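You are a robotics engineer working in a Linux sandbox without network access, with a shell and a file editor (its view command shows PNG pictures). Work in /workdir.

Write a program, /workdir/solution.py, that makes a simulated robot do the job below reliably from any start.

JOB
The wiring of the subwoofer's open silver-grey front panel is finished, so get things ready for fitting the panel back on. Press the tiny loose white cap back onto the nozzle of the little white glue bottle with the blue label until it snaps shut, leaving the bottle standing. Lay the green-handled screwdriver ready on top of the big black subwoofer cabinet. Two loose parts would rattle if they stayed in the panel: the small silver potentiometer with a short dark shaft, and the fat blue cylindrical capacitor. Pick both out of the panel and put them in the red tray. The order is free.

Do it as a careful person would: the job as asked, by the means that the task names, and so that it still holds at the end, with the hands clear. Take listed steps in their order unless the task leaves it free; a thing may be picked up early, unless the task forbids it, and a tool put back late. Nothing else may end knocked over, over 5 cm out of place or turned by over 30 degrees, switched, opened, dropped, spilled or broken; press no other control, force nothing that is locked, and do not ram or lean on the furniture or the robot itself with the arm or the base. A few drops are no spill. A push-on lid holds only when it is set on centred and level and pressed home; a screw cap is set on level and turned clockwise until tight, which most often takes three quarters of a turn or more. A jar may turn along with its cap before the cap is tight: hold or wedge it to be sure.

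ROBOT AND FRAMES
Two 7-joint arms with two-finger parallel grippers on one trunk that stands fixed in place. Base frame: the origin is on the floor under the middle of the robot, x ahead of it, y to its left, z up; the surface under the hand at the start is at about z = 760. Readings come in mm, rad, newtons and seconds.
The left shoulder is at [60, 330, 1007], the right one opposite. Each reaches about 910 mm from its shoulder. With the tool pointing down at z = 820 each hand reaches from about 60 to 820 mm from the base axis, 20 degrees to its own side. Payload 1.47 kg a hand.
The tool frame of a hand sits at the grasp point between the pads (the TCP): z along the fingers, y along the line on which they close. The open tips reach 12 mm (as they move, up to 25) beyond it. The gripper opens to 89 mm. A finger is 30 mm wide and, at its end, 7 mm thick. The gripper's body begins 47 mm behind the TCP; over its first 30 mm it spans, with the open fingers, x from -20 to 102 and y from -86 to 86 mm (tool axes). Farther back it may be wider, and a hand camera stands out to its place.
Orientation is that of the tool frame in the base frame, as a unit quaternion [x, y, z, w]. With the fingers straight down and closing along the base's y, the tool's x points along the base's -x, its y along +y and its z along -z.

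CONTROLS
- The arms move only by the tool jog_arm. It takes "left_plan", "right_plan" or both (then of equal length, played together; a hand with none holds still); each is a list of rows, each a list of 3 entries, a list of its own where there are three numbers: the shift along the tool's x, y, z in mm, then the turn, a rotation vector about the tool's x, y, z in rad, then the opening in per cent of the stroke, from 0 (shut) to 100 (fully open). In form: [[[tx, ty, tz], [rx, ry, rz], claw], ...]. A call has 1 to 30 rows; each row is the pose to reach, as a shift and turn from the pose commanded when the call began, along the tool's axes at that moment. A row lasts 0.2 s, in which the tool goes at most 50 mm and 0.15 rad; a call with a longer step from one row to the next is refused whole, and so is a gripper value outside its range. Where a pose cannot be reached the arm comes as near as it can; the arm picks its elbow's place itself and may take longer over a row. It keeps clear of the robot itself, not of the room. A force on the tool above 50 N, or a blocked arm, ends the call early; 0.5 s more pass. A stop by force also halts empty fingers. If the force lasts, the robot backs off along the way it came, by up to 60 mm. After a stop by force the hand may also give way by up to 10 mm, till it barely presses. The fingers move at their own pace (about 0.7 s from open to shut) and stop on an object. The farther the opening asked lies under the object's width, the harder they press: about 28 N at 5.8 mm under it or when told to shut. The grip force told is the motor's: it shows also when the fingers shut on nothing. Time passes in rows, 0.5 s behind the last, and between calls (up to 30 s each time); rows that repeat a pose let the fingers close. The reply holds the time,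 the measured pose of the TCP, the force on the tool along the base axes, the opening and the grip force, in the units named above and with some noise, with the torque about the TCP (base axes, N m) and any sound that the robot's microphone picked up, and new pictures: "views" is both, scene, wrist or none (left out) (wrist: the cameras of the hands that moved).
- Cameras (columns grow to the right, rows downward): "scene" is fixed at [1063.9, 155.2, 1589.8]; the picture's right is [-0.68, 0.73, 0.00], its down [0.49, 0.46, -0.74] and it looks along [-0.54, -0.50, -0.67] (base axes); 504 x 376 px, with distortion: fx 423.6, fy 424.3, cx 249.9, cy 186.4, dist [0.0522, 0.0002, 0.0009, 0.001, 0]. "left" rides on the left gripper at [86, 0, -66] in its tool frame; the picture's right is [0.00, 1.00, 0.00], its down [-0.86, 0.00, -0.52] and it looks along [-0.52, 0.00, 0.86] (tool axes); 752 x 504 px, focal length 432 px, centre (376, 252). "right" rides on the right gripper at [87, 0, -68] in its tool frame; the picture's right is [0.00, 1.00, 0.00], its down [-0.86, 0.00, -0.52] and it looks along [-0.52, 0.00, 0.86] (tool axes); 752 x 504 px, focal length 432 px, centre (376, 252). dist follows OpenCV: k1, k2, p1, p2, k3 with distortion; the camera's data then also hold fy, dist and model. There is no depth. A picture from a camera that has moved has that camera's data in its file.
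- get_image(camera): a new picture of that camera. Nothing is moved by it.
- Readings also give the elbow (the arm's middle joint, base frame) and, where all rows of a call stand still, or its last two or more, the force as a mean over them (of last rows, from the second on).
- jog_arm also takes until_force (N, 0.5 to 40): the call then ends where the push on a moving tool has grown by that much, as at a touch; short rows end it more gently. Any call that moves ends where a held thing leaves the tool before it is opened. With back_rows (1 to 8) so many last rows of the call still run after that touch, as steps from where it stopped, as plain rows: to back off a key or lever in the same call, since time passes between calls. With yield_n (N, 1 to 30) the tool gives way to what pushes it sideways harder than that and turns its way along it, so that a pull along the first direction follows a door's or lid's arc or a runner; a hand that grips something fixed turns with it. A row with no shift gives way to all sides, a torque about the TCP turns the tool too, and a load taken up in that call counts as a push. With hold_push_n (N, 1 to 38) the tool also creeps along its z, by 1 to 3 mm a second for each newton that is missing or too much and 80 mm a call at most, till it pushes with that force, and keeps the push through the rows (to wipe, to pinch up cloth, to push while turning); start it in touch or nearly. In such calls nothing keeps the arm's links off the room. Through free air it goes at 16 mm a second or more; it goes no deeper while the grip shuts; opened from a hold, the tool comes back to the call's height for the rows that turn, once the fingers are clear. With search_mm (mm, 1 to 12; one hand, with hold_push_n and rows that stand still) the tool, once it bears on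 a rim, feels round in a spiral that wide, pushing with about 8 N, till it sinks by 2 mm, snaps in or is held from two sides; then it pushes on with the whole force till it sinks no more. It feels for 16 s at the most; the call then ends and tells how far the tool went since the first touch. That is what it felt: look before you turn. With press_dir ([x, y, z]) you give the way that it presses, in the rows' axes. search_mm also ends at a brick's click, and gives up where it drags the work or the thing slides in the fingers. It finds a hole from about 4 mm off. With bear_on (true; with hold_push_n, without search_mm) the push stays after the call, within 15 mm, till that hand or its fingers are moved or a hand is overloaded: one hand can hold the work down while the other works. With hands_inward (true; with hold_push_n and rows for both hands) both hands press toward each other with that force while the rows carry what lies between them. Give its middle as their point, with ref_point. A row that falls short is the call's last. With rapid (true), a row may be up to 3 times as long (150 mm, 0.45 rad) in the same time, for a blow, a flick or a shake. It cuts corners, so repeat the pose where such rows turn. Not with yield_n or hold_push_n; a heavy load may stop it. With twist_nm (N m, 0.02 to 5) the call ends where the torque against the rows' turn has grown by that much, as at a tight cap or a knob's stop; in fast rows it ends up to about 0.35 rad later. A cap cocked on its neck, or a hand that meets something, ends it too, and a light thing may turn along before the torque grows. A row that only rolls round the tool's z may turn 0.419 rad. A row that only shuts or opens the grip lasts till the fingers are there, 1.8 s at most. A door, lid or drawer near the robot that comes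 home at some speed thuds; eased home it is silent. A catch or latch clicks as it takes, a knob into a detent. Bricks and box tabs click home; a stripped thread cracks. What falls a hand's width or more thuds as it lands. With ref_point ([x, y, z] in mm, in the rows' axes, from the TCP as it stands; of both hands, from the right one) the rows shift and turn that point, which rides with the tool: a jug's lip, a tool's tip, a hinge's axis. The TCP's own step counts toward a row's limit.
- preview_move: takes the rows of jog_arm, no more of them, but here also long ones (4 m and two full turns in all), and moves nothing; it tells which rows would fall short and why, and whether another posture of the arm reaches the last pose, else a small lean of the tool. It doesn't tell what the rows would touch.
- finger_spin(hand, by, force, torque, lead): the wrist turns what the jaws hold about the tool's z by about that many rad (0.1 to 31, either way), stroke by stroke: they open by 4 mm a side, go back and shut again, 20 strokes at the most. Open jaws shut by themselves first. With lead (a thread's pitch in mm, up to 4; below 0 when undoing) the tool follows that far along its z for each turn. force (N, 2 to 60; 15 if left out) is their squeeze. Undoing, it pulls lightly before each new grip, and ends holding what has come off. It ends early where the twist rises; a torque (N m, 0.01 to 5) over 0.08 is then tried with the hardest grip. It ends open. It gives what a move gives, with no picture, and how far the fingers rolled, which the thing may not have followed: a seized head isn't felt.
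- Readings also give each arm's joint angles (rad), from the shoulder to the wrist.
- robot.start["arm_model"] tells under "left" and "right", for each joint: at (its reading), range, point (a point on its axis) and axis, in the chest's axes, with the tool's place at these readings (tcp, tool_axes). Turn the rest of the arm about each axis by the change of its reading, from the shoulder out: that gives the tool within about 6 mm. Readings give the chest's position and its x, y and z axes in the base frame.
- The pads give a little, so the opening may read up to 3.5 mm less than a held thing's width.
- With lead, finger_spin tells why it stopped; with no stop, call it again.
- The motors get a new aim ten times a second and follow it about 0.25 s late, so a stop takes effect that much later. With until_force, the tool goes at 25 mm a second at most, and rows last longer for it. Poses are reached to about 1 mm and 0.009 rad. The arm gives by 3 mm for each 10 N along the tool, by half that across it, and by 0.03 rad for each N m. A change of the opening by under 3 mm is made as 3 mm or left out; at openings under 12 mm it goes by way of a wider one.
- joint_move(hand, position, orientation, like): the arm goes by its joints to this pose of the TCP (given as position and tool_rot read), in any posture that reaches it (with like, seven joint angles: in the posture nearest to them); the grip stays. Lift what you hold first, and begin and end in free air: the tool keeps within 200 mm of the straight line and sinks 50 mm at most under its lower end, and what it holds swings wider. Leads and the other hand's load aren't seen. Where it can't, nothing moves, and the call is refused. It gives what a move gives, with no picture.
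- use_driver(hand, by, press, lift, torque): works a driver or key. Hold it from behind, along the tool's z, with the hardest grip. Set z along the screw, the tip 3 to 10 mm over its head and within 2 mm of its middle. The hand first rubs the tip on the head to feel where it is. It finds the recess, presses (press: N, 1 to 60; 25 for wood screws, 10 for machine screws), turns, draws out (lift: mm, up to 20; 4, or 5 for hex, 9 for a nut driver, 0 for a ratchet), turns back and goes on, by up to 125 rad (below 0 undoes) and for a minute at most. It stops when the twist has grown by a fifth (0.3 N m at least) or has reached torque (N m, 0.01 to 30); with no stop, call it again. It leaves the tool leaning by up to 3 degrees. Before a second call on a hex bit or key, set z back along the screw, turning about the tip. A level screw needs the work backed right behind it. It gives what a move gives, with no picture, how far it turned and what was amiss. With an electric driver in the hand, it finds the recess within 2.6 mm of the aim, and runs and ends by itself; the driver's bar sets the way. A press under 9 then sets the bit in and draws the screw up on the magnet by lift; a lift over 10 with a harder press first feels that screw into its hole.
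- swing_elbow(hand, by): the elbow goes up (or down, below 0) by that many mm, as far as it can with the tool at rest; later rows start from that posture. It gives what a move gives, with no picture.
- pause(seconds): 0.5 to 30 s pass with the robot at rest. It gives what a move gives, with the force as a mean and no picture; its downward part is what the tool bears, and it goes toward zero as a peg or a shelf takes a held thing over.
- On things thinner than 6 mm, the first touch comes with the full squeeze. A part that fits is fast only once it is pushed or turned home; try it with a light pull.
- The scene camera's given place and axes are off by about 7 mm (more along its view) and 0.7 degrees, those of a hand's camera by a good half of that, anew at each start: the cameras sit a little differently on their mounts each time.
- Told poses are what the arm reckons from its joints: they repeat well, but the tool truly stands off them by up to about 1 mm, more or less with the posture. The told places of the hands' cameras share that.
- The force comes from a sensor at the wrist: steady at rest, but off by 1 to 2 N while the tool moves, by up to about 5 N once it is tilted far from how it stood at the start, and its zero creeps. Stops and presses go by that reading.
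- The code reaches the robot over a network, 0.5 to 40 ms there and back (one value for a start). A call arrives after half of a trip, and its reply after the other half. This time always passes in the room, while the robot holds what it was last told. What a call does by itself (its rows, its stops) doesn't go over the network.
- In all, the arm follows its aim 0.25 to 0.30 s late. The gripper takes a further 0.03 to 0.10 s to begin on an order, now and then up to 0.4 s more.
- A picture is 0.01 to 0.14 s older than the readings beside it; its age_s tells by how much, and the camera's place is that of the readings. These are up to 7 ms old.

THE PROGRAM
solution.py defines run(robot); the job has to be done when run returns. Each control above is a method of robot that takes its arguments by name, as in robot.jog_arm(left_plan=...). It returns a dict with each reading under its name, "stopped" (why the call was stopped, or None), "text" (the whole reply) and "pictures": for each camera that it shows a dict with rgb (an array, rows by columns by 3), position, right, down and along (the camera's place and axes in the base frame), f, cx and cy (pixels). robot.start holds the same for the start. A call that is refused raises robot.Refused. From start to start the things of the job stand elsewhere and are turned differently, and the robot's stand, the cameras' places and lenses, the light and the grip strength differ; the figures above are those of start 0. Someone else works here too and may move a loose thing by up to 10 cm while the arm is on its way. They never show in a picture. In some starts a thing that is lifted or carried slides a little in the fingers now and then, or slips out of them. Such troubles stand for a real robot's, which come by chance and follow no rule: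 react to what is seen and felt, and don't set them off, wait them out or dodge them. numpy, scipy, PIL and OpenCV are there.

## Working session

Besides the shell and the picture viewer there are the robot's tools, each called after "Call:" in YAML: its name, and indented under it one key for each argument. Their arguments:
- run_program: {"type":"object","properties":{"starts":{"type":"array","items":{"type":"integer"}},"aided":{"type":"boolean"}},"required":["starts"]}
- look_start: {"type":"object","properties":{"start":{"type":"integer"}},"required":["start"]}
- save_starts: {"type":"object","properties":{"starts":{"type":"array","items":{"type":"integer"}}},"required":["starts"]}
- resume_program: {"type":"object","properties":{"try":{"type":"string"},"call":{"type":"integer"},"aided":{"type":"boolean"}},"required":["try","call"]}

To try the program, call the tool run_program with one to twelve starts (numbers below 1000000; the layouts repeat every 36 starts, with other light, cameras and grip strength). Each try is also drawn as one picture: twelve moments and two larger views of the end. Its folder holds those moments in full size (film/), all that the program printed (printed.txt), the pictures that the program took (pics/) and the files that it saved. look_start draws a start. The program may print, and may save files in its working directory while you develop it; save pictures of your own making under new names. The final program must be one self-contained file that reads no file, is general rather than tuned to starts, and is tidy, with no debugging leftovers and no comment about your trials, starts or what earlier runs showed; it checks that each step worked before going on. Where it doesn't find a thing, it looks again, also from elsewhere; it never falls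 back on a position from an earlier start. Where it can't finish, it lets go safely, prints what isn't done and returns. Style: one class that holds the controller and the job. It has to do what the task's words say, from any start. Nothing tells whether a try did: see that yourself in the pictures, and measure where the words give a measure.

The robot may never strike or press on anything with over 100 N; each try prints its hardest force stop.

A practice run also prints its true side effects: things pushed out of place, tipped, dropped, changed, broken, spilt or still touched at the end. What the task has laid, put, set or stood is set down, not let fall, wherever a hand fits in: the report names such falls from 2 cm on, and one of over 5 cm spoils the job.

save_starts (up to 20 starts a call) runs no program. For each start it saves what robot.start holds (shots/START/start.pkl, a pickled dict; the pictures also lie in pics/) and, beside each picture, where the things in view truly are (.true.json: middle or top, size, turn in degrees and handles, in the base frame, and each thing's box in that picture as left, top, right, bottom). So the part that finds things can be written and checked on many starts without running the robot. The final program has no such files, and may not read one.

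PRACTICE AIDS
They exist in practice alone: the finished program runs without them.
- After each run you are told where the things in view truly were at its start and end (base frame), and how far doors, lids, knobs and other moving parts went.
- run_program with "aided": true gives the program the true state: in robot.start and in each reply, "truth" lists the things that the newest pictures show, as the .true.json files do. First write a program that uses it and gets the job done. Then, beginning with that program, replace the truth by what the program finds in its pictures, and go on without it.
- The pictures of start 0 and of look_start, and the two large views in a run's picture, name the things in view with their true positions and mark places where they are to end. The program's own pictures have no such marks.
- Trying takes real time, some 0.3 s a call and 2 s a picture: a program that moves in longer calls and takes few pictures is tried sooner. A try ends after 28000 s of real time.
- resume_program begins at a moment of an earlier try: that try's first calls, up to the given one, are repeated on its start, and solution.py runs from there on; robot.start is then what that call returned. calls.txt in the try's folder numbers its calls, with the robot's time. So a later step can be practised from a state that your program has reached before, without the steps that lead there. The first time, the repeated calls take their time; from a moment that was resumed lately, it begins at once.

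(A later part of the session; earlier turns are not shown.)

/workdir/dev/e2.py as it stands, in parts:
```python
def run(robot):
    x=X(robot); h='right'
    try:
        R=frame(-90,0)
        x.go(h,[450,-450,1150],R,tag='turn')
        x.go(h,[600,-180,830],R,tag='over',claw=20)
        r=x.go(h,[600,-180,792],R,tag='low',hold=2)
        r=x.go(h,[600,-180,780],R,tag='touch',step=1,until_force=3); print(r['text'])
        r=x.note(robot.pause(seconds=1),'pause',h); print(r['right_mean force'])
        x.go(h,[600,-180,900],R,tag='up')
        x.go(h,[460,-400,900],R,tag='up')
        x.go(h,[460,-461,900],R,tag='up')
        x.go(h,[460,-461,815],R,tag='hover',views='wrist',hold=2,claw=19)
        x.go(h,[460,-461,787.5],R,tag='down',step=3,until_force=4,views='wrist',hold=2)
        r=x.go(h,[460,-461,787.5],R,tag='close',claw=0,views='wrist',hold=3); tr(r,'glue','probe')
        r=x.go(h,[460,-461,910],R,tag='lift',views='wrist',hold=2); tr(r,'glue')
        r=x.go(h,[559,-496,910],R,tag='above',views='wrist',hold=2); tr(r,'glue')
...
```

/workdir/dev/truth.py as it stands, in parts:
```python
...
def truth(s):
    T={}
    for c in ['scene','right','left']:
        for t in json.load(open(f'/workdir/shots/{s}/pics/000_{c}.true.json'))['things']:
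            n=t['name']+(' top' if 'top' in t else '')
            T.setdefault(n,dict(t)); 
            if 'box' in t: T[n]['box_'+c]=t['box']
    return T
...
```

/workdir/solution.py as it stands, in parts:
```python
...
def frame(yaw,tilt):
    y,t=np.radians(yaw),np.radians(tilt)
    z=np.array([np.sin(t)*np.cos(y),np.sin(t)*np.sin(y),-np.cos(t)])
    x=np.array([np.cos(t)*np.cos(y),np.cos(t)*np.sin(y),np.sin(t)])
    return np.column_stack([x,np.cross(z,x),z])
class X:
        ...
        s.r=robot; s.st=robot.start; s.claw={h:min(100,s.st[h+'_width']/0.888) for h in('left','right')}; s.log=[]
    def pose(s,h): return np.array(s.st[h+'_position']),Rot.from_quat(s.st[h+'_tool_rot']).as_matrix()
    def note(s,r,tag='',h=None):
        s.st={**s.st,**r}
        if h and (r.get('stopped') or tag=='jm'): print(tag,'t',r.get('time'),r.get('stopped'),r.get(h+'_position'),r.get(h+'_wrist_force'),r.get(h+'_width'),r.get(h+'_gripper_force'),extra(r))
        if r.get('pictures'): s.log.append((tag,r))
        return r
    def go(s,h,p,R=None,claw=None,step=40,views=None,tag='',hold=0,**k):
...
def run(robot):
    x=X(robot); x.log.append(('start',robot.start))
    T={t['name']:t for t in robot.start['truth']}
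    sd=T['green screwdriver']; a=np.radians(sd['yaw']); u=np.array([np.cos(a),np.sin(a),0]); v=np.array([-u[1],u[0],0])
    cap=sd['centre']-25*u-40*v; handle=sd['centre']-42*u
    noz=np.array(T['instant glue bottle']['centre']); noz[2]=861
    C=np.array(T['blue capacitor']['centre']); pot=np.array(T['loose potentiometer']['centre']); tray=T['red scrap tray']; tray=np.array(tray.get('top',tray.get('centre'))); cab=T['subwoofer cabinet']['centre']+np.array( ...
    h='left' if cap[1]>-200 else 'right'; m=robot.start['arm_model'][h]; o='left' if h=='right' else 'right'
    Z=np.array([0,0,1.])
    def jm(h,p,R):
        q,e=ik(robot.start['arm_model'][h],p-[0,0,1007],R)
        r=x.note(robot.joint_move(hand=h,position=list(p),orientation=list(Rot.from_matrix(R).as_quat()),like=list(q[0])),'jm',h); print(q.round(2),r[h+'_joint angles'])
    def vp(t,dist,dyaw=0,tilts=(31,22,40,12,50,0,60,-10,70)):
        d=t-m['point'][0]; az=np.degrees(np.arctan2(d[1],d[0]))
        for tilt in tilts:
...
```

View /workdir/dev/v.png

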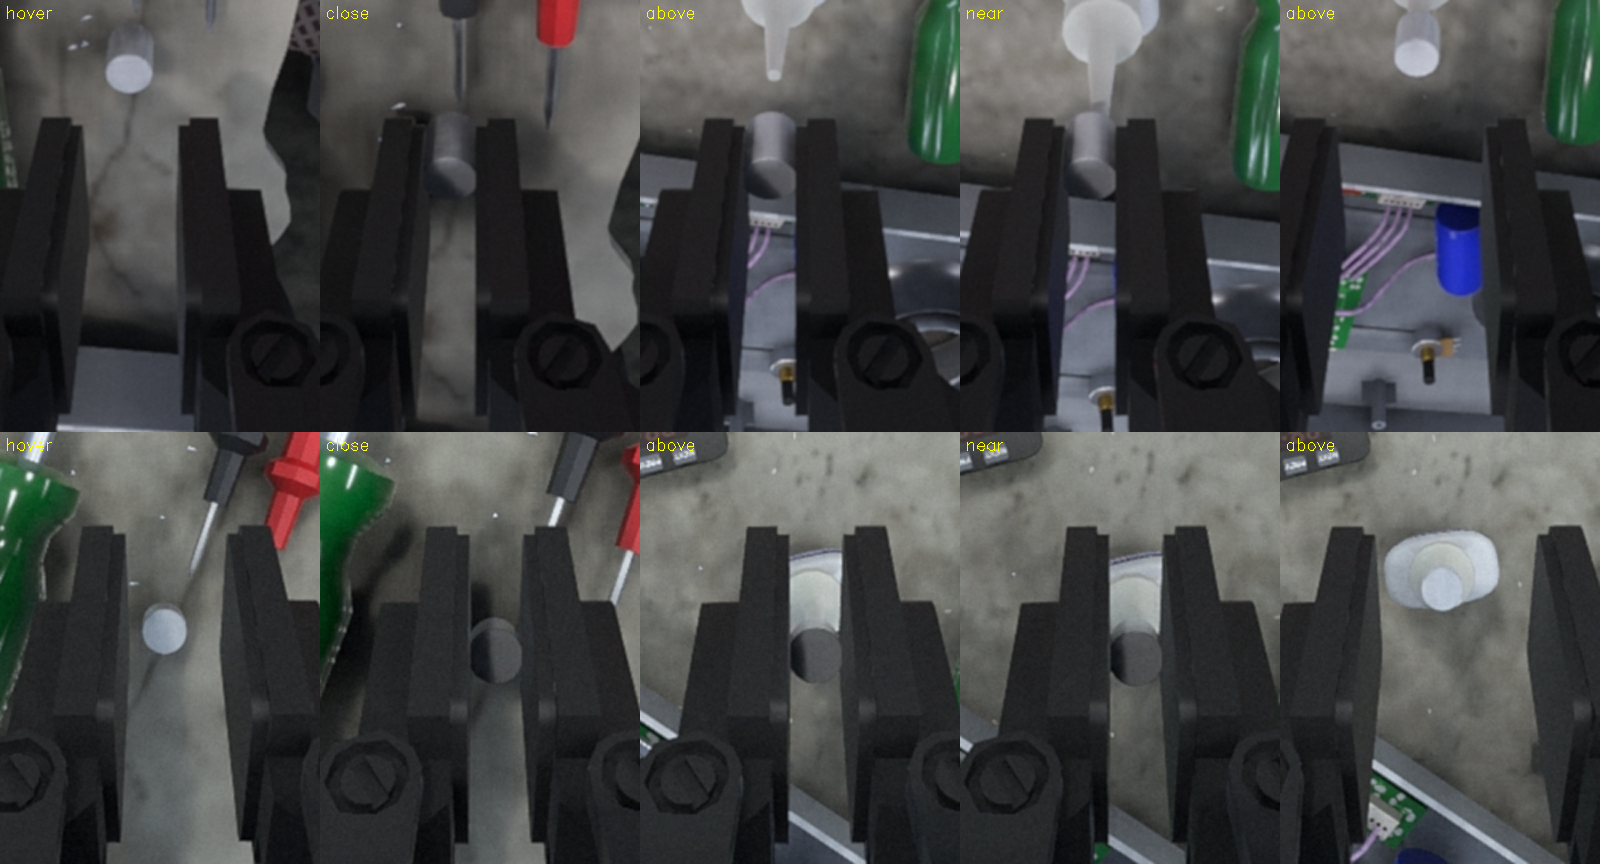

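```bash
mkdir -p /workdir/dev/src; cd /workdir/dev/src
cat > a_head.py <<'E'
"""Cap the glue bottle, lay the screwdriver on the cabinet, put two loose parts in the tray.

Lengths are in mm and angles in degrees. A pose is (x, y, z, yaw, tilt): the fingers always
close along a level line, and lean by tilt from straight down toward the direction yaw.
"""
from types import SimpleNamespace as Record

import cv2
import numpy as np
from scipy import ndimage
from scipy.optimize import least_squares
from scipy.spatial.transform import Rotation

TABLE = 760.0
UP = np.array([0.0, 0.0, 1.0])
STROKE = 88.85

CAMERA_AT = np.array([86.5, 0.0, -67.9])
CAMERA_AXES = Rotation.from_euler("ZX", [90, -31.14], degrees=True).as_matrix()

CAP_RADIUS, CAP_HEIGHT = 4.85, 13.3
NOZZLE_TOP = TABLE + 101.0
CABINET_TOP = TABLE + 233.0
CABINET_SIZE = (260.0, 173.0)
TRAY_SIZE = (120.0, 90.0)

# width: least and greatest reading while held; gap: opening for the approach;
# radius: footprint about the grip point; depth: how far the fingers reach below that point.
PARTS = {
    "cap": Record(width=(7, 14), gap=17, radius=8, depth=5.0),
    "screwdriver": Record(width=(20, 30), gap=38, radius=17, depth=8.5),
    "potentiometer": Record(width=(11, 25), gap=27, radius=11, depth=3.0),
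    "capacitor": Record(width=(17, 24), gap=32, radius=13, depth=6.0),
}


class Workbench:
    """One arm of the robot, what its camera has found, and the job."""

    def __init__(self, robot):
        self.robot = robot
        self.readings = dict(robot.start)
        self.hand = None
        self.opening = STROKE
        self.held = None
        self.places = {}
        self.cloud = np.empty((0, 3))
        self.mount = np.zeros(6)
        self.finger_pictures = []

E
cat > b_geo.py <<'E'
    # ---------------------------------------------------------------- geometry

    @staticmethod
    def heading(yaw):
        yaw = np.radians(yaw)
        return np.stack([np.cos(yaw), np.sin(yaw), np.zeros_like(yaw)], -1)

    @staticmethod
    def bearing(vector):
        return np.degrees(np.arctan2(vector[..., 1], vector[..., 0]))

    @staticmethod
    def wrap(angle):
        return (angle + 180) % 360 - 180

    @staticmethod
    def shifted(pose, by):
        return np.concatenate([pose[..., :3] + by, pose[..., 3:]], -1)

    def axes(self, pose):
        """The tool's axes as the columns of a matrix, for one pose or many."""
        ahead, tilt = self.heading(pose[..., 3]), np.radians(pose[..., 4:])
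        x = ahead * np.cos(tilt) + UP * np.sin(tilt)
        z = ahead * np.sin(tilt) - UP * np.cos(tilt)
        return np.stack([x, np.cross(z, x), z], -1)

    def pose_for(self, point, in_tool, yaw, tilt):
        """The pose that brings a point of the tool frame to a point of the room."""
        pose = np.r_[point, yaw, tilt].astype(float)
        return self.shifted(pose, -self.axes(pose) @ in_tool)

    def arm_bearing(self, point):
        return self.bearing(point[..., :3] - self.robot.start["arm_model"][self.hand]["point"][0])

    @staticmethod
    def fingertip(width):
        """How far the fingertips reach beyond the TCP at this opening."""
        return np.sqrt(55 ** 2 - (width / 2 - 9) ** 2) - 30.04

    def hand_points(self, width):
        """Points that fill the fingers and the rest of the hand, in the tool frame."""
        half, tip = width / 2, self.fingertip(width)
        fingers = [(-15, 15, half, half + 6.5, tip - 10, tip),
                   (-15, 15, half, half + 13, tip - 40, tip - 10)]
        body = [(-15, 15, half, half + 16, tip - 52, tip - 40),
                (-20, 20, 0, min(half + 52, 86), -95, tip - 52),
                (-25, 35, 0, 55, -80, -47), (35, 120, 0, 25, -110, -58), (-60, 50, 0, 55, -230, -80)]

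        def fill(boxes, step):
            grids = [np.meshgrid(*[np.linspace(low, high, 2 + int((high - low) / step))
                                   for low, high in np.reshape(box, (3, 2))]) for box in boxes]
            points = np.vstack([np.stack(grid, -1).reshape(-1, 3) for grid in grids])
            return np.vstack([points, points * [1, -1, 1]])

        return fill(fingers, 5), fill(body, 16)

    def joints_for(self, poses, hand):
        """Elbow-up joint angles for many poses, and by how much each pose is missed."""
        model = self.robot.start["arm_model"][hand]
        goal, goal_axes = poses[:, :3] - self.readings["chest position"], self.axes(poses)
        low, high = np.transpose(model["range"]) + [[0.15], [-0.15]]
        low[3] = 0.62
        sense, bearing = model["axis"][0][2], self.bearing(goal - model["point"][0])
        joints = np.tile([0, 0.2, 0, 1.7, 0, 1.0, 0], (len(poses), 1))
        joints[:, 0] = sense * np.radians(bearing)
        joints[:, 6] = sense * np.radians(self.wrap(bearing - poses[:, 3]))
        for step in range(36):
            turn, shift, points, lines = np.tile(np.eye(3), (len(poses), 1, 1)), 0, [], []
            for angle, point, axis in zip((joints - model["at"]).T, model["point"], model["axis"]):
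                points.append(turn @ point + shift)
                lines.append(turn @ axis)
                turn = turn @ Rotation.from_rotvec(np.outer(angle, axis)).as_matrix()
                shift = points[-1] - turn @ point
            tcp, points, lines = turn @ model["tcp"] + shift, np.stack(points, 1), np.stack(lines, 1)
            twist = Rotation.from_matrix(goal_axes @ model["tool_axes"] @ turn.mT).as_rotvec()
            miss = np.hstack([(goal - tcp) / 300, twist])[..., None]
            jacobian = np.dstack([np.cross(lines, tcp[:, None] - points) / 300, lines]).mT
            drift = (joints * [0, 0, -0.3, 0, -0.1, 0, 0] * (step < 26))[..., None]
            pull = np.linalg.solve(jacobian @ jacobian.mT + 2e-3 * np.eye(6), miss - jacobian @ drift)
            change = (drift + jacobian.mT @ pull)[..., 0]
            change /= np.maximum(1, abs(change).max(1, keepdims=True) / 0.3)
            joints = np.clip(joints + change, low, high)
        return joints, 300 * np.linalg.norm(miss[..., 0], axis=1)

    # ---------------------------------------------------------------- planning

    @staticmethod
    def cells(points):
        """Row and column of points in a height map of the room with 2 mm cells."""
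        return (np.clip(points[..., 0] / 2 + 0.5, 0, 699).astype(int),
                np.clip(points[..., 1] / 2 + 500.5, 0, 999).astype(int))

    def obstacles(self, target=None):
        """Height maps of what the hand should miss: (heights, weight for fingers, for body)."""
        seen, solid = np.zeros((2, 700, 1000), np.float32)
        cloud = self.cloud[self.cloud[:, 2] > TABLE + 5]
        if target:
            place = self.places[target]
            offset, axis = cloud - place.at, self.heading(place.yaw)
            offset -= np.outer(np.clip(offset @ axis, -place.reach, place.reach), axis)
            apart = np.hypot(offset[:, 0], offset[:, 1]) > PARTS[target].radius
            cloud = cloud[apart & (offset[:, 2] > -3)]
        np.maximum.at(seen, self.cells(cloud), cloud[:, 2])
        if "bottle" in self.places:
            middle = tuple(map(int, self.cells(self.places["bottle"].at)[::-1]))
            cv2.circle(solid, middle, 9, NOZZLE_TOP - 30, -1)
            cv2.circle(solid, middle, 5, NOZZLE_TOP + 5, -1)
        if "cabinet" in self.places:
            corners = self.corners(self.places["cabinet"], np.add(CABINET_SIZE, 16))
            cv2.fillConvexPoly(solid, np.int32(self.cells(corners)[::-1]).T, CABINET_TOP + 12)
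        layers = [(seen, 2, 12, 0), (seen, 6, 3, 40), (seen, 20, 0, 4),
                  (solid, 2, 300, 0), (solid, 8, 10, 1000), (solid, 24, 0.3, 20)]
        maps = []
        for heights, margin, *weights in layers:
            disc = cv2.getStructuringElement(cv2.MORPH_ELLIPSE, (margin + 1, margin + 1))
            maps.append((cv2.dilate(heights, disc) + margin / 2, weights))
        return maps

    def corners(self, place, size):
        signs = np.array([[1, 1], [1, -1], [-1, -1], [-1, 1]])
        return place.at + (signs * size / 2) @ self.heading(place.yaw + np.array([0, 90]))

    def crowding(self, poses, width, maps):
        """A cost for each pose that grows as the hand nears or enters obstacles."""
        cost = 0
        for part, points in enumerate(self.hand_points(width)):
            points = poses[..., None, :3] + points @ self.axes(poses).mT
            cells = self.cells(points)
            for heights, weights in maps:
                cost += weights[part] * np.clip(heights[cells] - points[..., 2], 0, 20).mean(-1)
        return cost

    def strain(self, poses):
        """A cost for each pose that grows as the arm's posture gets awkward."""
        joints, miss = self.joints_for(poses.reshape(-1, 5), self.hand)
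        elbow, roll, bend, spin = abs(joints[:, 3:].T)
        excess = [10 * (0.9 - elbow), 10 * (elbow - 2.55), 3 * (roll - 1.1),
                  4 * (0.35 - joints[:, 5]), 4 * (bend - 2.2), 5 * (spin - 2.1)]
        return (np.maximum(excess, 0).sum(0) + 1000 * (miss > 1)).reshape(poses.shape[:-1])

    @staticmethod
    def cheapest(poses, cost):
        if cost.min() >= 1000:
            raise RuntimeError("no free pose within reach")
        return poses[cost.argmin()]

E
cat > c_move.py <<'E'
    # ---------------------------------------------------------------- moving

    def reading(self, name):
        return np.array(self.readings[f"{self.hand}_{name}"], float)

    def pose(self):
        x, y, z = Rotation.from_quat(self.reading("tool_rot")).as_matrix().T
        return np.r_[self.reading("position"), self.bearing(y) + 90, np.degrees(np.arctan2(x[2], -z[2]))]

    def in_room(self, in_tool):
        return self.reading("position") + Rotation.from_quat(self.reading("tool_rot")).apply(in_tool)

    def path(self, start, end, step):
        """Poses from start to end that turn the way which keeps the wrist off its stop."""
        ends = np.array([start, end])
        bearing = self.arm_bearing(ends)
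        ends[:, 3] = bearing + self.wrap(ends[:, 3] - bearing)
        change = ends[1] - ends[0]
        count = max(np.linalg.norm(change[:3]) / step, np.linalg.norm(change[3:]) / 6.5)
        return np.linspace(*ends, int(count) + 2)[1:]

    def follow(self, poses, **options):
        """Jog through the poses; true if something stopped the hand on its way."""
        for first in range(0, len(poses), 30):
            batch = poses[first:first + 30]
            back = Rotation.from_quat(self.reading("tool_rot")).inv()
            shifts = back.apply(batch[:, :3] - self.reading("position"))
            turns = (back * Rotation.from_matrix(self.axes(batch))).as_rotvec()
            rows = [[shift.tolist(), turn.tolist(), 100 * (self.opening / STROKE)]
                    for shift, turn in zip(shifts, turns)]
            self.take(self.robot.jog_arm(**{f"{self.hand}_plan": rows}, **options))
            if self.readings["stopped"]:
                return True
        return False

    def take(self, reply):
        self.readings.update({"heard": None, **reply})

    def move(self, pose, step=25.0, rest=3, **options):
        return self.follow(np.vstack([self.path(self.pose(), pose, step)] + [pose] * rest), **options)

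    def set_opening(self, width, **options):
        self.opening = width
        rows = [[[0, 0, 0], [0, 0, 0], 100 * (width / STROKE)]] * 4
        self.take(self.robot.jog_arm(**{f"{self.hand}_plan": rows}, **options))

    def travel(self, goal, opening=None, **options):
        """Go up, across at a height that clears everything, and down to the goal."""
        start, maps = self.pose(), self.obstacles()
        opening = self.opening if opening is None else opening
        width = max(opening, self.reading("width"))
        crossings = []
        for level in NOZZLE_TOP + 50 + 25 * np.arange(9):
            ends = [self.shifted(pose, UP * max(level - pose[2], 0)) for pose in (start, goal)]
            cost = self.crowding(self.shifted(self.path(*ends, 15), -10 * UP), width, maps).max()
            crossings.append((cost + level / 100, ends))
        above_start, above_goal = min(crossings, key=lambda crossing: crossing[0])[1]
        stopped = above_start[2] > start[2] + 1 and self.move(above_start, rest=0)
        if not stopped:
            self.opening = opening
            stopped = self.move(above_goal, 35, rest=1)
        self.check_grip()
        if stopped or np.linalg.norm(self.pose()[:2] - goal[:2]) > 25 or self.move(goal, 20, **options):
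            self.check_grip()
            raise RuntimeError("the hand did not get through")

E
cat > e_job.py <<'E'
    # ---------------------------------------------------------------- handling

    def grip_point(self, name, tilt):
        """Where on the pads a part is to sit, in the tool frame."""
        part, lean = PARTS[name], np.radians(tilt)
        x = np.interp(tilt, [0, 10, 20], [9 if name == "cap" else 0, -6, -10])
        return np.array([x, 0, self.fingertip(np.mean(part.width))
                         - (part.depth - (14 + x) * np.sin(lean)) / np.cos(lean)])

    def plan_grasp(self, name, deliveries):
        """The grasp that is freest and easiest, counting the best delivery that it allows."""
        place, maps = self.places[name], self.obstacles(name)
        poses, costs = [], []
        for tilt in (0, 10, 20, 30, 40):
            grip = self.grip_point(name, tilt)
            grasps = np.array([self.pose_for(place.at, grip, place.yaw + turn, tilt) for turn in place.turns])
            poses.append(grasps)
            costs.append(self.crowding(grasps, PARTS[name].gap, maps) + tilt / 20
                         + self.strain(np.array([grasps, self.shifted(grasps, 100 * UP)])).max(0)
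                         + deliveries(grip, tilt)[1].min())
        return self.cheapest(np.vstack(poses), np.hstack(costs))

    def pick(self, name, deliveries):
        part = PARTS[name]
        grasp = self.plan_grasp(name, deliveries)
        self.travel(self.shifted(grasp, 35 * UP), part.gap, views="wrist")
        place = self.recheck(name)
        grip = self.grip_point(name, grasp[4])
        grasp = self.pose_for(place.at, grip, *grasp[3:])
        self.move(self.shifted(grasp, 24 * UP), 10)
        if self.move(grasp, 2.5, until_force=4):
            if self.pose()[2] > grasp[2] + 5:
                raise RuntimeError("the fingers met something beside it")
            self.move(self.shifted(self.pose(), 1.5 * UP))
        self.set_opening(0)
        grip = Rotation.from_quat(self.reading("tool_rot")).inv().apply(place.at - self.pose()[:3])
        self.held = Record(name=name, grip=grip * [1, 0, 1], tilt=grasp[4], origin=self.pose())
        if not part.width[0] < self.reading("width") < part.width[1]:
            self.release()
            raise RuntimeError("the fingers did not close on it")
        self.move(self.shifted(self.pose(), 40 * UP), 8, views="wrist")
        self.check_grip()

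    def check_grip(self):
        if self.held and self.reading("width") < 2.5:
            self.places[self.held.name].at = self.in_room(self.held.grip) * [1, 1, 0] + TABLE * UP
            self.held = None
            raise RuntimeError("it slipped out of the fingers")

    def load(self):
        """The upward force on the hand while it rests."""
        return self.reading("mean force")[2]

    def unload(self, free):
        """Ease the hand up until it hardly presses, so that it stays put when it opens."""
        spot = self.pose()
        for _ in range(12):
            excess = self.load() - free
            if excess < 2:
                break
            self.move(np.r_[spot[:2], self.pose()[2] + np.clip(excess / 3.5, 0.5, 3), spot[3:]])

    def release(self):
        gap, self.held = PARTS[self.held.name].gap, None
        self.set_opening(max(gap, self.reading("width") + 7))
        self.move(self.shifted(self.pose(), 40 * UP), 8, rest=0)

    def set_down(self, pose):
        """Lower the held part until it touches, at about this pose, and let it go."""
        self.move(self.shifted(pose, 14 * UP), 5, until_force=4)
        self.check_grip()
        free = self.load()
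        if not self.readings["stopped"] and not self.move(self.shifted(pose, -14 * UP), 1.1, until_force=2.5):
            raise RuntimeError("nothing was felt under it")
        self.check_grip()
        self.move(self.pose())
        self.unload(free)
        self.release()

    # ---------------------------------------------------------------- the job

    def cap_deliveries(self, grip, tilt):
        nozzle = self.places["bottle"].at
        turns = np.arange(-120, 121, 15)
        poses = np.array([self.pose_for(nozzle, grip, self.arm_bearing(nozzle) + turn, tilt) for turn in turns])
        return poses, self.strain(poses) + self.crowding(self.shifted(poses, 12 * UP), 20, self.obstacles()) + abs(turns) / 90

    def cap_bottle(self):
        self.locate("bottle")
        self.locate("cap")
        self.pick("cap", self.cap_deliveries)
        pose = self.cheapest(*self.cap_deliveries(self.held.grip, self.held.tilt))
        self.travel(self.shifted(pose, 26 * UP - 0.7 * pose[4] * self.heading(pose[3])), views="wrist")
        pose = self.pose_for(self.recheck("bottle").at, self.held.grip, *pose[3:])
        self.move(self.shifted(pose, 18 * UP))
        ring = [radius * self.heading(pose[3] + turn) for radius in (1.8, 3.6) for turn in (0, 180, 60, 240, 120, 300)]
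        for offset in [np.zeros(3)] + ring:
            for _ in range(2):
                self.move(self.shifted(pose, offset + 10 * UP), 5)
            free = self.load()
            self.move(self.shifted(pose, offset - 6 * UP), 1, until_force=2, views="wrist")
            if self.pose()[2] < pose[2] + 2.5:
                break
            self.move(self.shifted(self.pose(), 5 * UP), rest=0)
        else:
            raise RuntimeError("the cap did not slide over the nozzle")
        spot = self.pose()
        for _ in range(20):
            if "snap" in str(self.readings["heard"]):
                break
            self.move(np.r_[spot[:2], self.pose()[2] - 2, self.pose()[3:]])
            if self.load() - free > 22:
                break
        self.unload(free)
        self.release()
        self.locate("bottle")

    def screwdriver_deliveries(self, grip, tilt):
        cabinet = self.places["cabinet"]
        poses, bias = [], []
        for turn in range(-180, 180, 15):
            for along, across in ((35, 0), (20, 0), (20, 35), (20, -35), (45, 0)):
                yaw = cabinet.yaw + turn
                middle = cabinet.at + along * self.heading(cabinet.yaw) + across * self.heading(cabinet.yaw + 90)
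                overhang = abs(across) + 85 * abs(self.heading(turn)[1]) - 60
                poses.append(self.pose_for(middle - 42 * self.heading(yaw) + 13 * UP, grip, yaw, tilt))
                bias.append(max(overhang, 0) / 8 + abs(along - 35) / 15 + abs(across) / 30)
        poses = np.array(poses)
        return poses, self.strain(poses) + bias

    def lay_screwdriver(self):
        self.locate("screwdriver")
        self.pick("screwdriver", self.screwdriver_deliveries)
        pose = self.cheapest(*self.screwdriver_deliveries(self.held.grip, self.held.tilt))
        self.move(self.shifted(self.pose(), (pose[2] + 55 - self.pose()[2]) * UP), rest=0)
        self.check_grip()
        self.travel(self.shifted(pose, 55 * UP), views="wrist")
        self.set_down(pose)
        self.places["screwdriver"].at = pose[:3] - 20 * UP
        self.locate("screwdriver")

    def tray_deliveries(self, name, grip, tilt):
        tray = self.places["tray"]
        side, height = (1, 13.5) if name == "capacitor" else (-1, 8)
        spot = (tray.at + 25 * side * self.heading(tray.yaw)) * [1, 1, 0] + (TABLE + height) * UP
        poses = np.array([self.pose_for(spot, grip, tray.yaw + turn, tilt) for turn in (0, 90, 180, 270)])
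        return poses, self.strain(poses) + self.crowding(poses, PARTS[name].gap, self.obstacles())

    def put_in_tray(self, name):
        def deliveries(grip, tilt):
            return self.tray_deliveries(name, grip, tilt)

        self.locate(name)
        self.pick(name, deliveries)
        pose = self.cheapest(*deliveries(self.held.grip, self.held.tilt))
        self.travel(self.shifted(pose, 110 * UP), views="wrist")
        self.recheck("tray")
        pose = self.cheapest(*deliveries(self.held.grip, self.held.tilt))
        self.travel(self.shifted(pose, 40 * UP))
        self.set_down(pose)
        self.places[name].at = pose[:3] - 20 * UP
        self.locate(name)

    def let_go(self):
        """Put a part that is still in the hand back where it was taken from."""
        if self.held:
            self.travel(self.shifted(self.held.origin, 40 * UP))
            self.set_down(self.held.origin)

    def attempt(self, label, step):
        try:
            step()
            return True
        except (RuntimeError, self.robot.Refused) as trouble:
            print(f"{label}: {trouble}")
            return False

    def work(self):
        steps = {
            "cap on the glue bottle": self.cap_bottle,
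            "screwdriver on the cabinet": self.lay_screwdriver,
            "capacitor in the tray": lambda: self.put_in_tray("capacitor"),
            "potentiometer in the tray": lambda: self.put_in_tray("potentiometer"),
        }
        if self.attempt("finding the work", self.survey):
            for label, step in list(steps.items()):
                for _ in range(3):
                    if self.attempt(label, step):
                        del steps[label]
                        break
                    self.attempt("letting go", self.let_go)
        for label in steps:
            print("Not done:", label)


def run(robot):
    Workbench(robot).work()
E
cat > d_see.py <<'E'
    # ---------------------------------------------------------------- pictures

    def view(self, camera=None):
        """The newest picture of a camera, with its geometry and the pixels that fingers leave free."""
        camera = camera or self.hand
        picture = self.readings["pictures"][camera]
        axes = Rotation.from_matrix(np.column_stack([picture[key] for key in ("right", "down", "along")])).as_matrix()
        lens = np.array([[picture["f"], 0, picture["cx"] - 0.5],
                         [0, picture.get("fy", picture["f"]), picture["cy"] - 0.5], [0, 0, 1]])
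        view = Record(rgb=picture["rgb"], lens=lens, axes=axes, at=np.array(picture["position"]),
                      free=np.ones(picture["rgb"].shape[:2], np.uint8))
        if camera == "scene":
            view.rgb, view.free = (cv2.undistort(image, lens, np.array(picture["dist"])) for image in (view.rgb, view.free))
            return view
        view.tool, view.tcp = axes @ CAMERA_AXES.T, np.array(self.readings[f"{camera}_position"])
        self.seat(view, self.mount)
        width = self.readings[f"{camera}_width"]
        profile = ((-2, 4), (10, 4), (18, -10), (26, -45), (60, -66), (-2, -70))
        for side in (-1, 1):
            hull = np.array([(x, side * (width / 2 + y), self.fingertip(width) + z) for x in (-15, 15) for y, z in profile])
            pixels = self.project(view, view.tcp + hull @ view.tool.T)
            cv2.fillConvexPoly(view.free, cv2.convexHull(pixels.astype(np.int32)), 0)
        return view

    @staticmethod
    def seat(view, mount):
        """Place a hand camera's view by its mount's shift (mm) and turn (mrad)."""
        view.at = view.tcp + view.tool @ (CAMERA_AT + mount[:3])
        view.axes = view.tool @ CAMERA_AXES @ Rotation.from_rotvec(mount[3:] / 1000).as_matrix()
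        return view

    @staticmethod
    def project(view, points):
        rays = (points - view.at) @ view.axes @ view.lens.T
        return rays[..., :2] / np.maximum(rays[..., 2:], 1e-3)

    @staticmethod
    def at_height(view, pixels, z):
        rays = np.insert(np.asarray(pixels, float), 2, 1, -1) @ (view.axes @ np.linalg.inv(view.lens)).T
        return view.at + rays * ((z - view.at[2]) / rays[..., 2])[..., None]

    @staticmethod
    def homography(view, z):
        """From (x, y) on the level plane at z to pixels."""
        return view.lens @ view.axes.T @ np.column_stack([[1, 0, 0], [0, 1, 0], z * UP - view.at])

    @staticmethod
    def sample(image, pixels):
        return ndimage.map_coordinates(image, [pixels[..., 1], pixels[..., 0]], order=1)

    def calibrate(self, lens):
        """Find how the camera sits on its mount from the outline of the open fingers."""
        gray = np.mean(self.finger_pictures, 0, dtype=np.float32)
        edges = [((-10, 0, -1.22), (10, 0, -1.22), 14), ((-14.62, 0, -20), (-14.62, 0, -6), 12),
                 ((14.77, 2.8, -1.23), (14.77, 5.7, -1.23), 8), ((16, 6.74, -5), (16, 6.74, -13), 8)]
        points = np.vstack([np.linspace(*edge) for edge in edges]) + [0, STROKE / 2, self.fingertip(STROKE)]
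        along = np.vstack([np.tile(np.subtract(end, begin), (count, 1)) for begin, end, count in edges])
        points, along = np.vstack([points, points * [1, -1, 1]]), np.vstack([along, along * [-1, 1, -1]])
        view = Record(lens=lens, tool=np.eye(3), tcp=np.zeros(3))

        def outline(mount, shift=0):
            return self.project(self.seat(view, mount), points + shift)

        mount = np.zeros(6)
        normals = (outline(mount, along / 100) - outline(mount)) @ [[0, -1], [1, 0]]
        normals /= np.linalg.norm(normals, axis=1, keepdims=True)
        shifts = np.mgrid[-11:12, -11:12, -11:12].reshape(3, -1).T
        pixels, soft = outline(mount, -shifts[:, None]), cv2.GaussianBlur(np.log(np.minimum(gray, 110) + 10), (0, 0), 1.5)
        contrast = self.sample(soft, pixels + 3 * normals) - self.sample(soft, pixels - 3 * normals)
        mount[:3] = shifts[np.minimum(contrast, 0.4).mean(1).argmax()]
        soft = cv2.GaussianBlur(gray, (0, 0), 0.8)
        for reach in (5, 2):
            pixels = outline(mount) + np.arange(-reach, reach, 0.1)[:, None, None] * normals
            slope = ndimage.gaussian_filter1d(self.sample(soft, pixels + normals) - self.sample(soft, pixels - normals), 3, axis=0)
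            found, weight = pixels[slope.argmax(0), np.arange(len(points))], np.clip(slope.max(0) / 30, 0, 1)
            mount = least_squares(lambda m: np.r_[weight * ((outline(m) - found) * normals).sum(1), 0.3 * m / [3, 3, 3, 4, 4, 4]],
                                  mount, loss="soft_l1", f_scale=0.3).x
        self.mount = mount

    def relief(self, views):
        """Points of the room, from the level planes at which neighbouring views agree."""
        first, size = views[0], views[0].free.shape[::-1]
        nearest = max(first.at[2] - CABINET_TOP - 25, 125)
        levels = first.at[2] - 1 / np.linspace(1 / (first.at[2] - TABLE + 12), 1 / nearest, 80)
        details = []
        for view in views:
            log = np.log(cv2.GaussianBlur(view.rgb.astype(np.float32), (0, 0), 0.8) + 25)
            details.append(np.dstack([log - 0.9 * cv2.GaussianBlur(log, (0, 0), 4), np.float32(1 - view.free)]))
        costs = np.zeros((len(levels), *first.free.shape), np.float32)
        for cost, z in zip(costs, levels):
            for view, detail in zip(views[1:], details[1:]):
                warp = self.homography(first, z) @ np.linalg.inv(self.homography(view, z))
                difference = cv2.absdiff(cv2.warpPerspective(detail, warp, size, borderValue=(0, 0, 0, 1)), details[0])
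                cost += np.minimum(cv2.transform(difference, np.ones((1, 4))), 0.6)
            cost[:] = cv2.GaussianBlur(cost, (0, 0), 1.6)
        best, least = costs.argmin(0), costs.min(0)
        for offset in range(-4, 5):
            np.put_along_axis(costs, np.clip(best + offset, 0, len(levels) - 1)[None], 9, 0)
        sure = (best > 0) & (best < len(levels) - 1) & (first.free > 0) & (least < 0.35) & (costs.min(0) > 1.35 * least + 0.01)
        best = np.int16(best * sure)
        cv2.filterSpeckles(best, 0, 60, 1)
        rows, columns = np.nonzero(best)
        return self.at_height(first, np.c_[columns, rows], levels[best[rows, columns]])

    def inspect(self, target, distance):
        """Take three pictures from above the target and renew the points that they show."""
        lines = []
        for turn in range(-90, 91, 30):
            for tilt in (1, 11, 21, 31, 41, 51, 61):
                pose = self.pose_for(target, CAMERA_AT + distance * CAMERA_AXES[:, 2], self.arm_bearing(target) + turn, tilt)
                aside = [self.shifted(pose, 0.14 * distance * self.heading(pose[3] + way)) for way in (135, -135)]
                lines.append(([pose] + aside, abs(turn) / 60 + abs(tilt - 31) / 8))
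        poses, bias = map(np.array, zip(*lines))
        cost = self.strain(poses) + self.crowding(self.shifted(poses, -10 * UP), STROKE, self.obstacles())
        views = []
        for pose in self.cheapest(poses, cost.max(1) + bias):
            if views:
                self.move(pose, 20, views="wrist")
            else:
                self.travel(pose, 0 if self.held else STROKE, views="wrist")
            views.append(self.view())
        self.check_grip()
        if not self.held:
            self.finger_pictures += [cv2.cvtColor(view.rgb, cv2.COLOR_RGB2GRAY) for view in views]
            self.calibrate(views[0].lens)
        views = [self.seat(view, self.mount) for view in views]
        shown = np.all([self.sample(view.free, self.project(view, self.cloud)) for view in views], 0)
        self.cloud = np.vstack([self.cloud[~shown], self.relief(views)])
        return views

E
cat > z_log.py <<'E'


import pickle, traceback, sys, time
class Spy:
    def __init__(s,r): s.r=r; s.start=r.start; s.Refused=r.Refused; s.log=[]; s.n=0; s.T={}; s.note('start',{},r.start)
    def note(s,name,k,r):
        f=sys._getframe(); st=[]
        while f: 
            if 'self' in f.f_locals: st.append(f.f_code.co_name+(':'+f.f_locals['name'] if isinstance(f.f_locals.get('name'),str) else ''))
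            if f.f_code.co_name=='attempt': break
            f=f.f_back
        q=dict(r); q['pictures']={c:{**p,'rgb':cv2.imencode('.png',p['rgb'],[cv2.IMWRITE_PNG_COMPRESSION,1])[1]} for c,p in (r.get('pictures') or {}).items()}
        s.log.append(dict(n=s.n,call=name,args=k,stack=st[::-1][1:],reply=q)); s.n+=1
        for t in r.get('truth') or []:
            if 'size' in t and ('centre' in t or 'tray' in t['name']): s.T[t['name']]=t
    def __getattr__(s,name):
        def f(**k):
            r=getattr(s.r,name)(**k); s.note(name,k,r); return r
        return f
def run(robot):
    spy=Spy(robot); w=Bench(spy)
    try: w.work()
    except Exception: traceback.print_exc(file=sys.stdout)
    finally: pickle.dump((spy.log,w.notes),open('log.pkl','wb'))
E
cat > y_truth.py <<'E'

NAMES={'cap':'glue cap','bottle':'instant glue bottle','screwdriver':'green screwdriver','potentiometer':'loose potentiometer','capacitor':'blue capacitor','tray':'red scrap tray','cabinet':'subwoofer cabinet'}
class Bench(Workbench):
    notes=[]
    def true(self,name):
        T=self.robot.T
        if name=='cap' and NAMES[name] not in T:
            sd=T['green screwdriver']; at=sd['centre']-25*self.heading(sd['yaw'])-40*self.heading(sd['yaw']+90); return Record(at=at,yaw=0)
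        t=T[NAMES[name]]; at=np.array(t.get('centre',t.get('top')),float); p=Record(at=at,yaw=t['yaw'],reach=0,turns=(0,180))
        if name=='cap': p.turns=range(0,360,15); at[2]+=.6
        if name=='bottle': at[2]=861
        if name=='screwdriver': at-=42*self.heading(p.yaw); p.reach=50
        if name=='capacitor': p.yaw+=90; p.reach=15
        if name=='potentiometer': at[2]-=6.5; p.yaw+=90; p.reach=6; at+=2*self.heading(p.yaw)
        if name=='cabinet': at[2]=993; p.yaw+=90
        return p
    def survey(self):
        for n in NAMES: self.places[n]=self.true(n)
        c=self.places['capacitor'].at
        self.hand,o=('left','right') if c[1]>-100 else ('right','left'); sg=1 if o=='left' else -1
        for h,p in((o,np.array([300,sg*560,1200.,sg*45,0])),(self.hand,np.r_[np.array([60,-sg*330,1200])+420*self.heading(self.arm_bearing(c)),self.arm_bearing(c),20])):
            q,e=self.joints_for(p[None],h)
            self.take(self.robot.joint_move(hand=h,position=p[:3].tolist(),orientation=Rotation.from_matrix(self.axes(p)).as_quat().tolist(),like=q[0].tolist()))
        self.inspect(self.places['tray'].at,430); self.inspect(self.places['cabinet'].at,330); self.inspect(c,430)
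    def locate(self,name):
        for i in range(3):
            a=self.places[name].at; self.inspect(a,175 if name=='bottle' else 260); self.places[name]=self.true(name)
            if np.linalg.norm(a-self.places[name].at)<50: break
    def recheck(self,name):
        a=self.places[name].at; self.places[name]=self.true(name)
        if np.linalg.norm((a-self.places[name].at)[:2])>6 and name not in('tray','bottle'): raise RuntimeError('moved %s'%(self.places[name].at-a))
        return self.places[name]
E
cd ..; cat src/{a_head,b_geo,c_move,d_see,e_job,y_truth,z_log}.py > ../solution.py; python3 -c "
import sys; sys.path.insert(0,'..')
import solution as S, vis, truth
print(abs(S.CAMERA_AXES-vis.CAM_AXES).max())
for s in (0,12):
  for k,v in truth.truth(s).items(): print(k,v.get('centre'),v.get('yaw'))
"
```

```text
2.220446049250313e-16
instant glue bottle [559.0, -505.0, 811.0] 118.0
green screwdriver [500.0, -495.0, 774.0] -90.0
subwoofer cabinet [823.0, -276.0, 880.0] -78.0
loose potentiometer [556.0, -276.0, 783.0] -90.0
red scrap tray top None -90.0
blue capacitor [544.0, -357.0, 784.0] 0.0
glue cap [460.0, -470.0, 766.0] -90.0
red test probe [443.0, -531.0, 766.0] 90.0
black test probe [458.0, -536.0, 766.0] 90.0
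red solder spool [542.0, -78.0, 800.0] 110.0
lilac signal wire [577.0, -366.0, 796.0] None
red scrap tray [520.0, 20.0, 772.0] -90.0
lilac wire [597.0, -334.0, 792.0] None
instant glue bottle [755.0, 102.0, 811.0] 168.0
green screwdriver [739.0, 39.0, 774.0] -45.0
subwoofer cabinet [812.0, 422.0, 880.0] -32.0
loose potentiometer [624.0, 234.0, 783.0] -45.0
red scrap tray top None -45.0
blue capacitor [672.0, 168.0, 784.0] 45.0
```

```bash
cd /workdir/dev; cat > lg.py <<'E'
import pickle,glob,sys,numpy as np,cv2
np.set_printoptions(suppress=True,precision=1,linewidth=200)
def path(key):
    return sorted(glob.glob('/workdir/runs/%s/log.pkl'%(('%03d_start%s'%(int(key.split(':')[0]),key.split(':')[1])) if ':' in str(key) else '*_start%s'%key)))[-1]
def load(key):
    L,notes=pickle.load(open(key if str(key).endswith('.pkl') else path(key),'rb'))
    return L,notes
def dec(r):
    r=dict(r); r['pictures']={c:{**p,'rgb':cv2.imdecode(p['rgb'],1)} for c,p in r['pictures'].items()}; return r
def hand(L):
    for e in L[::-1]:
        for k in e['args']:
            if k.endswith('_plan'): return k[:-5]
    return 'right'
def tr(r,name):
    for t in r.get('truth') or []:
        if name in t['name'] and 'centre' in t and 'size' in t: return t
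if __name__=='__main__':
    L,_=load(sys.argv[1]); h=hand(L); a,b=(int(sys.argv[2]),int(sys.argv[3])) if len(sys.argv)>3 else (0,999)
    for e in L[a:b+1]:
        r=e['reply']; t=tr(r,sys.argv[4]) if len(sys.argv)>4 else None
        st=[s for s in e['stack'] if s not in('follow','move','attempt','<lambda>')]
        print(e['n'],'%.0f'%r['time'],'/'.join(s[:14] for s in st[-2:]),np.array(r[h+'_position']),np.array(r.get(h+'_mean force',r[h+'_wrist_force'])),r[h+'_width'],(r['stopped'] or '')[:40],r.get('heard') or '','P' if r['pictures'] else '',(np.array(t['centre']),t['yaw'],t['tilt']) if t else '')
E
```

```text
(no output)
```

Call:
run_program:
  starts: [0,17]
  aided: true

```text
start 0: the program ran to its end; ended at 291 s after 130 calls; force stops 0; side effects: none; picture: runs/007_start0/film.png
truly, at the start (base frame, mm): instant glue bottle middle [559.0, -505.0, 811.0], turned 118.0 degrees; green screwdriver middle [500.0, -495.0, 774.0], turned -90.0 degrees; subwoofer cabinet middle [823.0, -276.0, 880.0], turned -78.0 degrees; loose potentiometer middle [556.0, -276.0, 783.0], turned -90.0 degrees; red scrap tray top [520.0, 20.0, 763.0], turned -90.0 degrees; blue capacitor middle [544.0, -357.0, 784.0], turned 0.0 degrees; glue cap middle [460.0, -470.0, 766.0], turned -90.0 degrees; red test probe middle [443.0, -531.0, 766.0], turned 90.0 degrees; black test probe middle [458.0, -536.0, 766.0], turned 90.0 degrees; red solder spool middle [542.0, -78.0, 800.0], turned 110.0 degrees; lilac signal wire middle [577.0, -366.0, 796.0]; lilac signal wire middle [582.0, -367.0, 796.0]; lilac signal wire middle [586.0, -368.0, 797.0]; red scrap tray middle [520.0, 20.0, 772.0], turned -90.0 degrees; lilac wire middle [597.0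, -334.0, 792.0]
truly, at the end (base frame, mm): instant glue bottle middle [560.0, -505.0, 811.0], turned 118.0 degrees; green screwdriver middle [843.0, -278.0, 1004.0], turned -3.0 degrees; subwoofer cabinet middle [823.0, -276.0, 880.0], turned -78.0 degrees; loose potentiometer middle [520.0, 46.0, 776.0], turned 180.0 degrees; red scrap tray top [520.0, 20.0, 763.0], turned -90.0 degrees; blue capacitor middle [521.0, -6.0, 775.0], turned -179.0 degrees; red scrap tray middle [520.0, 20.0, 772.0], turned -90.0 degrees; red solder spool middle [542.0, -78.0, 800.0], turned 110.0 degrees; black key fob middle [631.0, 190.0, 764.0], turned -125.0 degrees; black motorbike key middle [550.0, 330.0, 763.0], turned -90.0 degrees; satellite speaker middle [740.0, 3.0, 836.0], turned 107.0 degrees; speaker switch middle [407.0, -64.0, 626.0], turned to -11.0 degrees (shut -11.0, open 11.0); speaker mains cord middle [597.0, -129.0, 716.0]; speaker plug middle [400.0, -128.0, 618.0], turned -90.0 degrees; bunch of keys middle [672.0, 361.0, 766.0], turned -90.0 degrees; white speaker wire middle [773.0, -45.0, 776.0]
truly, parts that move: speaker switch turns from -11 (shut) to 11 (open) degrees: -11 at the start, -11 to -11 on the way, -11 at the end

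start 17: the program ran to its end; ended at 283 s after 129 calls; force stops 0; side effects: none; picture: runs/007_start17/film.png
truly, at the start (base frame, mm): instant glue bottle middle [838.0, 39.0, 811.0], turned 78.0 degrees; green screwdriver middle [810.0, -32.0, 774.0], turned -45.0 degrees; subwoofer cabinet middle [883.0, 351.0, 880.0], turned -33.0 degrees; loose potentiometer middle [694.0, 163.0, 783.0], turned -45.0 degrees; red scrap tray top [460.0, 346.0, 763.0], turned -45.0 degrees; blue capacitor middle [743.0, 97.0, 784.0], turned 45.0 degrees; red solder spool middle [544.0, 293.0, 800.0], turned 155.0 degrees
truly, at the end (base frame, mm): green screwdriver middle [904.0, 373.0, 1004.0], turned 27.0 degrees; subwoofer cabinet middle [883.0, 351.0, 880.0], turned -33.0 degrees; loose potentiometer middle [444.0, 365.0, 776.0], turned 135.0 degrees; red scrap tray top [460.0, 346.0, 763.0], turned -45.0 degrees; blue capacitor middle [478.0, 328.0, 775.0], turned 134.0 degrees; red solder spool middle [545.0, 293.0, 800.0], turned 155.0 degrees; red scrap tray middle [460.0, 346.0, 772.0], turned -45.0 degrees; satellite speaker middle [628.0, 490.0, 836.0], turned 152.0 degrees; black key fob middle [418.0, 545.0, 764.0], turned -80.0 degrees; speaker mains cord middle [619.0, 295.0, 716.0]; ribbon cable wire middle [761.0, 239.0, 831.0]; speaker switch middle [439.0, 207.0, 626.0], turned to -11.0 degrees (shut -11.0, open 11.0); speaker plug middle [479.0, 157.0, 618.0], turned -45.0 degrees; satellite speaker middle [671.0, 638.0, 836.0], turned 155.0 degrees; silver front panel middle [727.0, 137.0, 785.0], turned -60.0 degrees; black motorbike key middle [262.0, 587.0, 763.0], turned -45.0 degrees
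truly, parts that move: speaker switch turns from -11 (shut) to 11 (open) degrees: -11 at the start, -11 to -11 on the way, -11 at the end
```

```bash
cd /workdir/dev; cat ../runs/007_start*/printed.txt; python3 lg.py 7:17 22 60 'glue cap'
```

```text
22 50 locate:cap/inspect [699.1 -18.7 931.8] [-0.8  0.5  0.1] 88.9   P (array([764., -42., 766.]), -45.0, 0)
23 52 locate:cap/inspect [700.1 -70.9 930.4] [-0.4  0.4  0.1] 88.9   P (array([764., -42., 766.]), -45.0, 0)
24 55 pick:cap/travel [758.9 -43.5 911.7] [-0.4  0.7  0. ] 16.9    (array([764., -42., 766.]), -45.0, 0)
25 57 pick:cap/travel [757.2 -43.1 824.6] [-0.4  0.5  0.1] 16.9   P (array([764., -42., 766.]), -45.0, 0)
26 59 cap_bottle/pick:cap [758.1 -43.7 813.4] [-0.5  0.7  0.3] 16.9    (array([764., -42., 766.]), -45.0, 0)
27 62 cap_bottle/pick:cap [758.2 -43.7 790.1] [-0.3  0.5  0.4] 16.9    (array([764., -42., 766.]), -45.0, 0)
28 64 pick:cap/set_opening [758.2 -43.8 790. ] [-0.4  0.4  0.3] 9.6    (array([764., -42., 767.]), -45.0, 0)
29 66 cap_bottle/pick:cap [758.7 -44.1 829.6] [-0.4  0.5  0.1] 9.6   P (array([764., -43., 806.]), -45.0, 0)
30 68 cap_bottle/travel [757.7 -43.7 935.9] [-0.3  0.5  0. ] 9.6    (array([763., -42., 913.]), -45.0, 0)
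31 70 cap_bottle/travel [806.5  50.5 936.9] [-0.8  0.7 -0.3] 9.6    (array([812.,  49., 914.]), -81.0, 1)
32 71 cap_bottle/travel [805.7  51.4 909.7] [-0.7  0.7 -0.3] 9.6   P (array([811.,  50., 887.]), -81.0, 1)
33 73 cap_bottle [832.6  41.5 902.9] [-0.8  0.6 -0.4] 9.6    (array([838.,  40., 880.]), -81.0, 0)
34 74 cap_bottle [831.8  40.6 894. ] [-0.8  0.6 -0.2] 9.6    (array([837.,  39., 871.]), -81.0, 0)
35 76 cap_bottle [832.5  41.4 894.5] [-0.8  0.6 -0.2] 9.6    (array([838.,  40., 872.]), -81.0, 1)
36 80 cap_bottle [832.5  41.1 882.2] [-0.6  0.6  0.7] 9.6 stopped in row 17 (left hand): the force  P (array([838.,  39., 859.]), -81.0, 1)
37 81 cap_bottle [832.7  40.9 882. ] [-0.9  0.8  2.4] 9.6    (array([838.,  39., 859.]), -81.0, 1)
38 82 cap_bottle [832.4  41.  882. ] [-0.7  0.2  3.9] 9.6    (array([838.,  39., 859.]), -81.0, 1)
39 84 cap_bottle [833.   40.8 881.8] [-1.4  1.   5.5] 9.6    (array([839.,  39., 859.]), -81.0, 1)
40 85 cap_bottle [832.2  40.8 880.9] [-1.   0.3  6.6] 9.6  snap  (array([838.,  39., 858.]), -81.0, 1)
41 86 cap_bottle/unload [832.1  40.8 880.9] [-0.4  0.3  5. ] 9.6    (array([838.,  39., 858.]), -81.0, 1)
42 88 cap_bottle/unload [831.8  40.9 881. ] [-0.6  0.3  4.3] 9.6    (array([837.,  39., 858.]), -81.0, 1)
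43 89 cap_bottle/unload [832.2  40.8 881. ] [-0.7  0.4  2.6] 9.6    (array([838.,  39., 858.]), -81.0, 1)
44 90 cap_bottle/unload [832.3  41.5 881. ] [-1.1  0.3  2.5] 9.6    (array([838.,  40., 858.]), -81.0, 1)
45 92 cap_bottle/unload [831.7  40.7 881.2] [-0.6  0.4  2.3] 9.6    (array([837.,  39., 858.]), -81.0, 1)
46 93 cap_bottle/unload [832.3  41.5 880.8] [-1.   0.6  1.1] 9.6    (array([838.,  39., 858.]), -81.0, 1)
47 95 release/set_opening [832.3  41.5 880.8] [-0.8  0.6 -0.1] 16.9    (array([838.,  39., 858.]), -81.0, 0)
48 96 cap_bottle/release [832.2  40.8 921.1] [-0.7  0.5 -0.8] 16.9    (array([838.,  39., 858.]), -81.0, 0)
49 98 inspect/travel [802.3  52.6 933.3] [-0.6  0.4 -0.2] 88.4    (array([838.,  39., 858.]), -81.0, 0)
50 99 inspect/travel [801.4  53.1 933.4] [-0.6  0.5 -0.1] 88.4   P (array([838.,  39., 858.]), -81.0, 0)
51 101 locate:bottle/inspect [790.8  74.2 933. ] [-0.7  0.6 -0.2] 88.4   P (array([838.,  39., 858.]), -81.0, 0)
52 102 locate:bottle/inspect [779.3  42.5 933.2] [-0.8  0.5 -0.1] 88.4   P (array([838.,  39., 858.]), -81.0, 0)
53 105 inspect/travel [742.6  -6.2 932.4] [-0.4  0.5  0.2] 88.4    (array([838.,  39., 858.]), -81.0, 0)
54 107 inspect/travel [741.8  -5.  930.4] [-0.5  0.5  0.2] 88.4   P (array([838.,  39., 858.]), -81.0, 0)
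55 108 locate:screwdr/inspect [714.   16.7 930.9] [-0.6  0.5  0.2] 88.4   P (array([838.,  39., 858.]), -81.0, 0)
56 110 locate:screwdr/inspect [718.4 -33.8 931.2] [-0.3  0.4  0.2] 88.4   P (array([838.,  39., 858.]), -81.0, 0)
57 112 pick:screwdriv/travel [718.4 -33.5 936.9] [-0.6  0.4  0.2] 88.4    (array([838.,  39., 858.]), -81.0, 0)
58 115 pick:screwdriv/travel [778.4   0.5 935.4] [-1.   0.3 -0.6] 38.5    (array([838.,  39., 858.]), -81.0, 0)
59 117 pick:screwdriv/travel [777.6   0.5 828.3] [-0.8  0.4 -0.6] 38.5   P (array([838.,  39., 858.]), -81.0, 0)
60 119 lay_screwdrive/pick:screwdriv [778.   -0.3 818.4] [-0.9  0.4 -0.5] 38.5    (array([838.,  39., 858.]), -81.0, 0)
```

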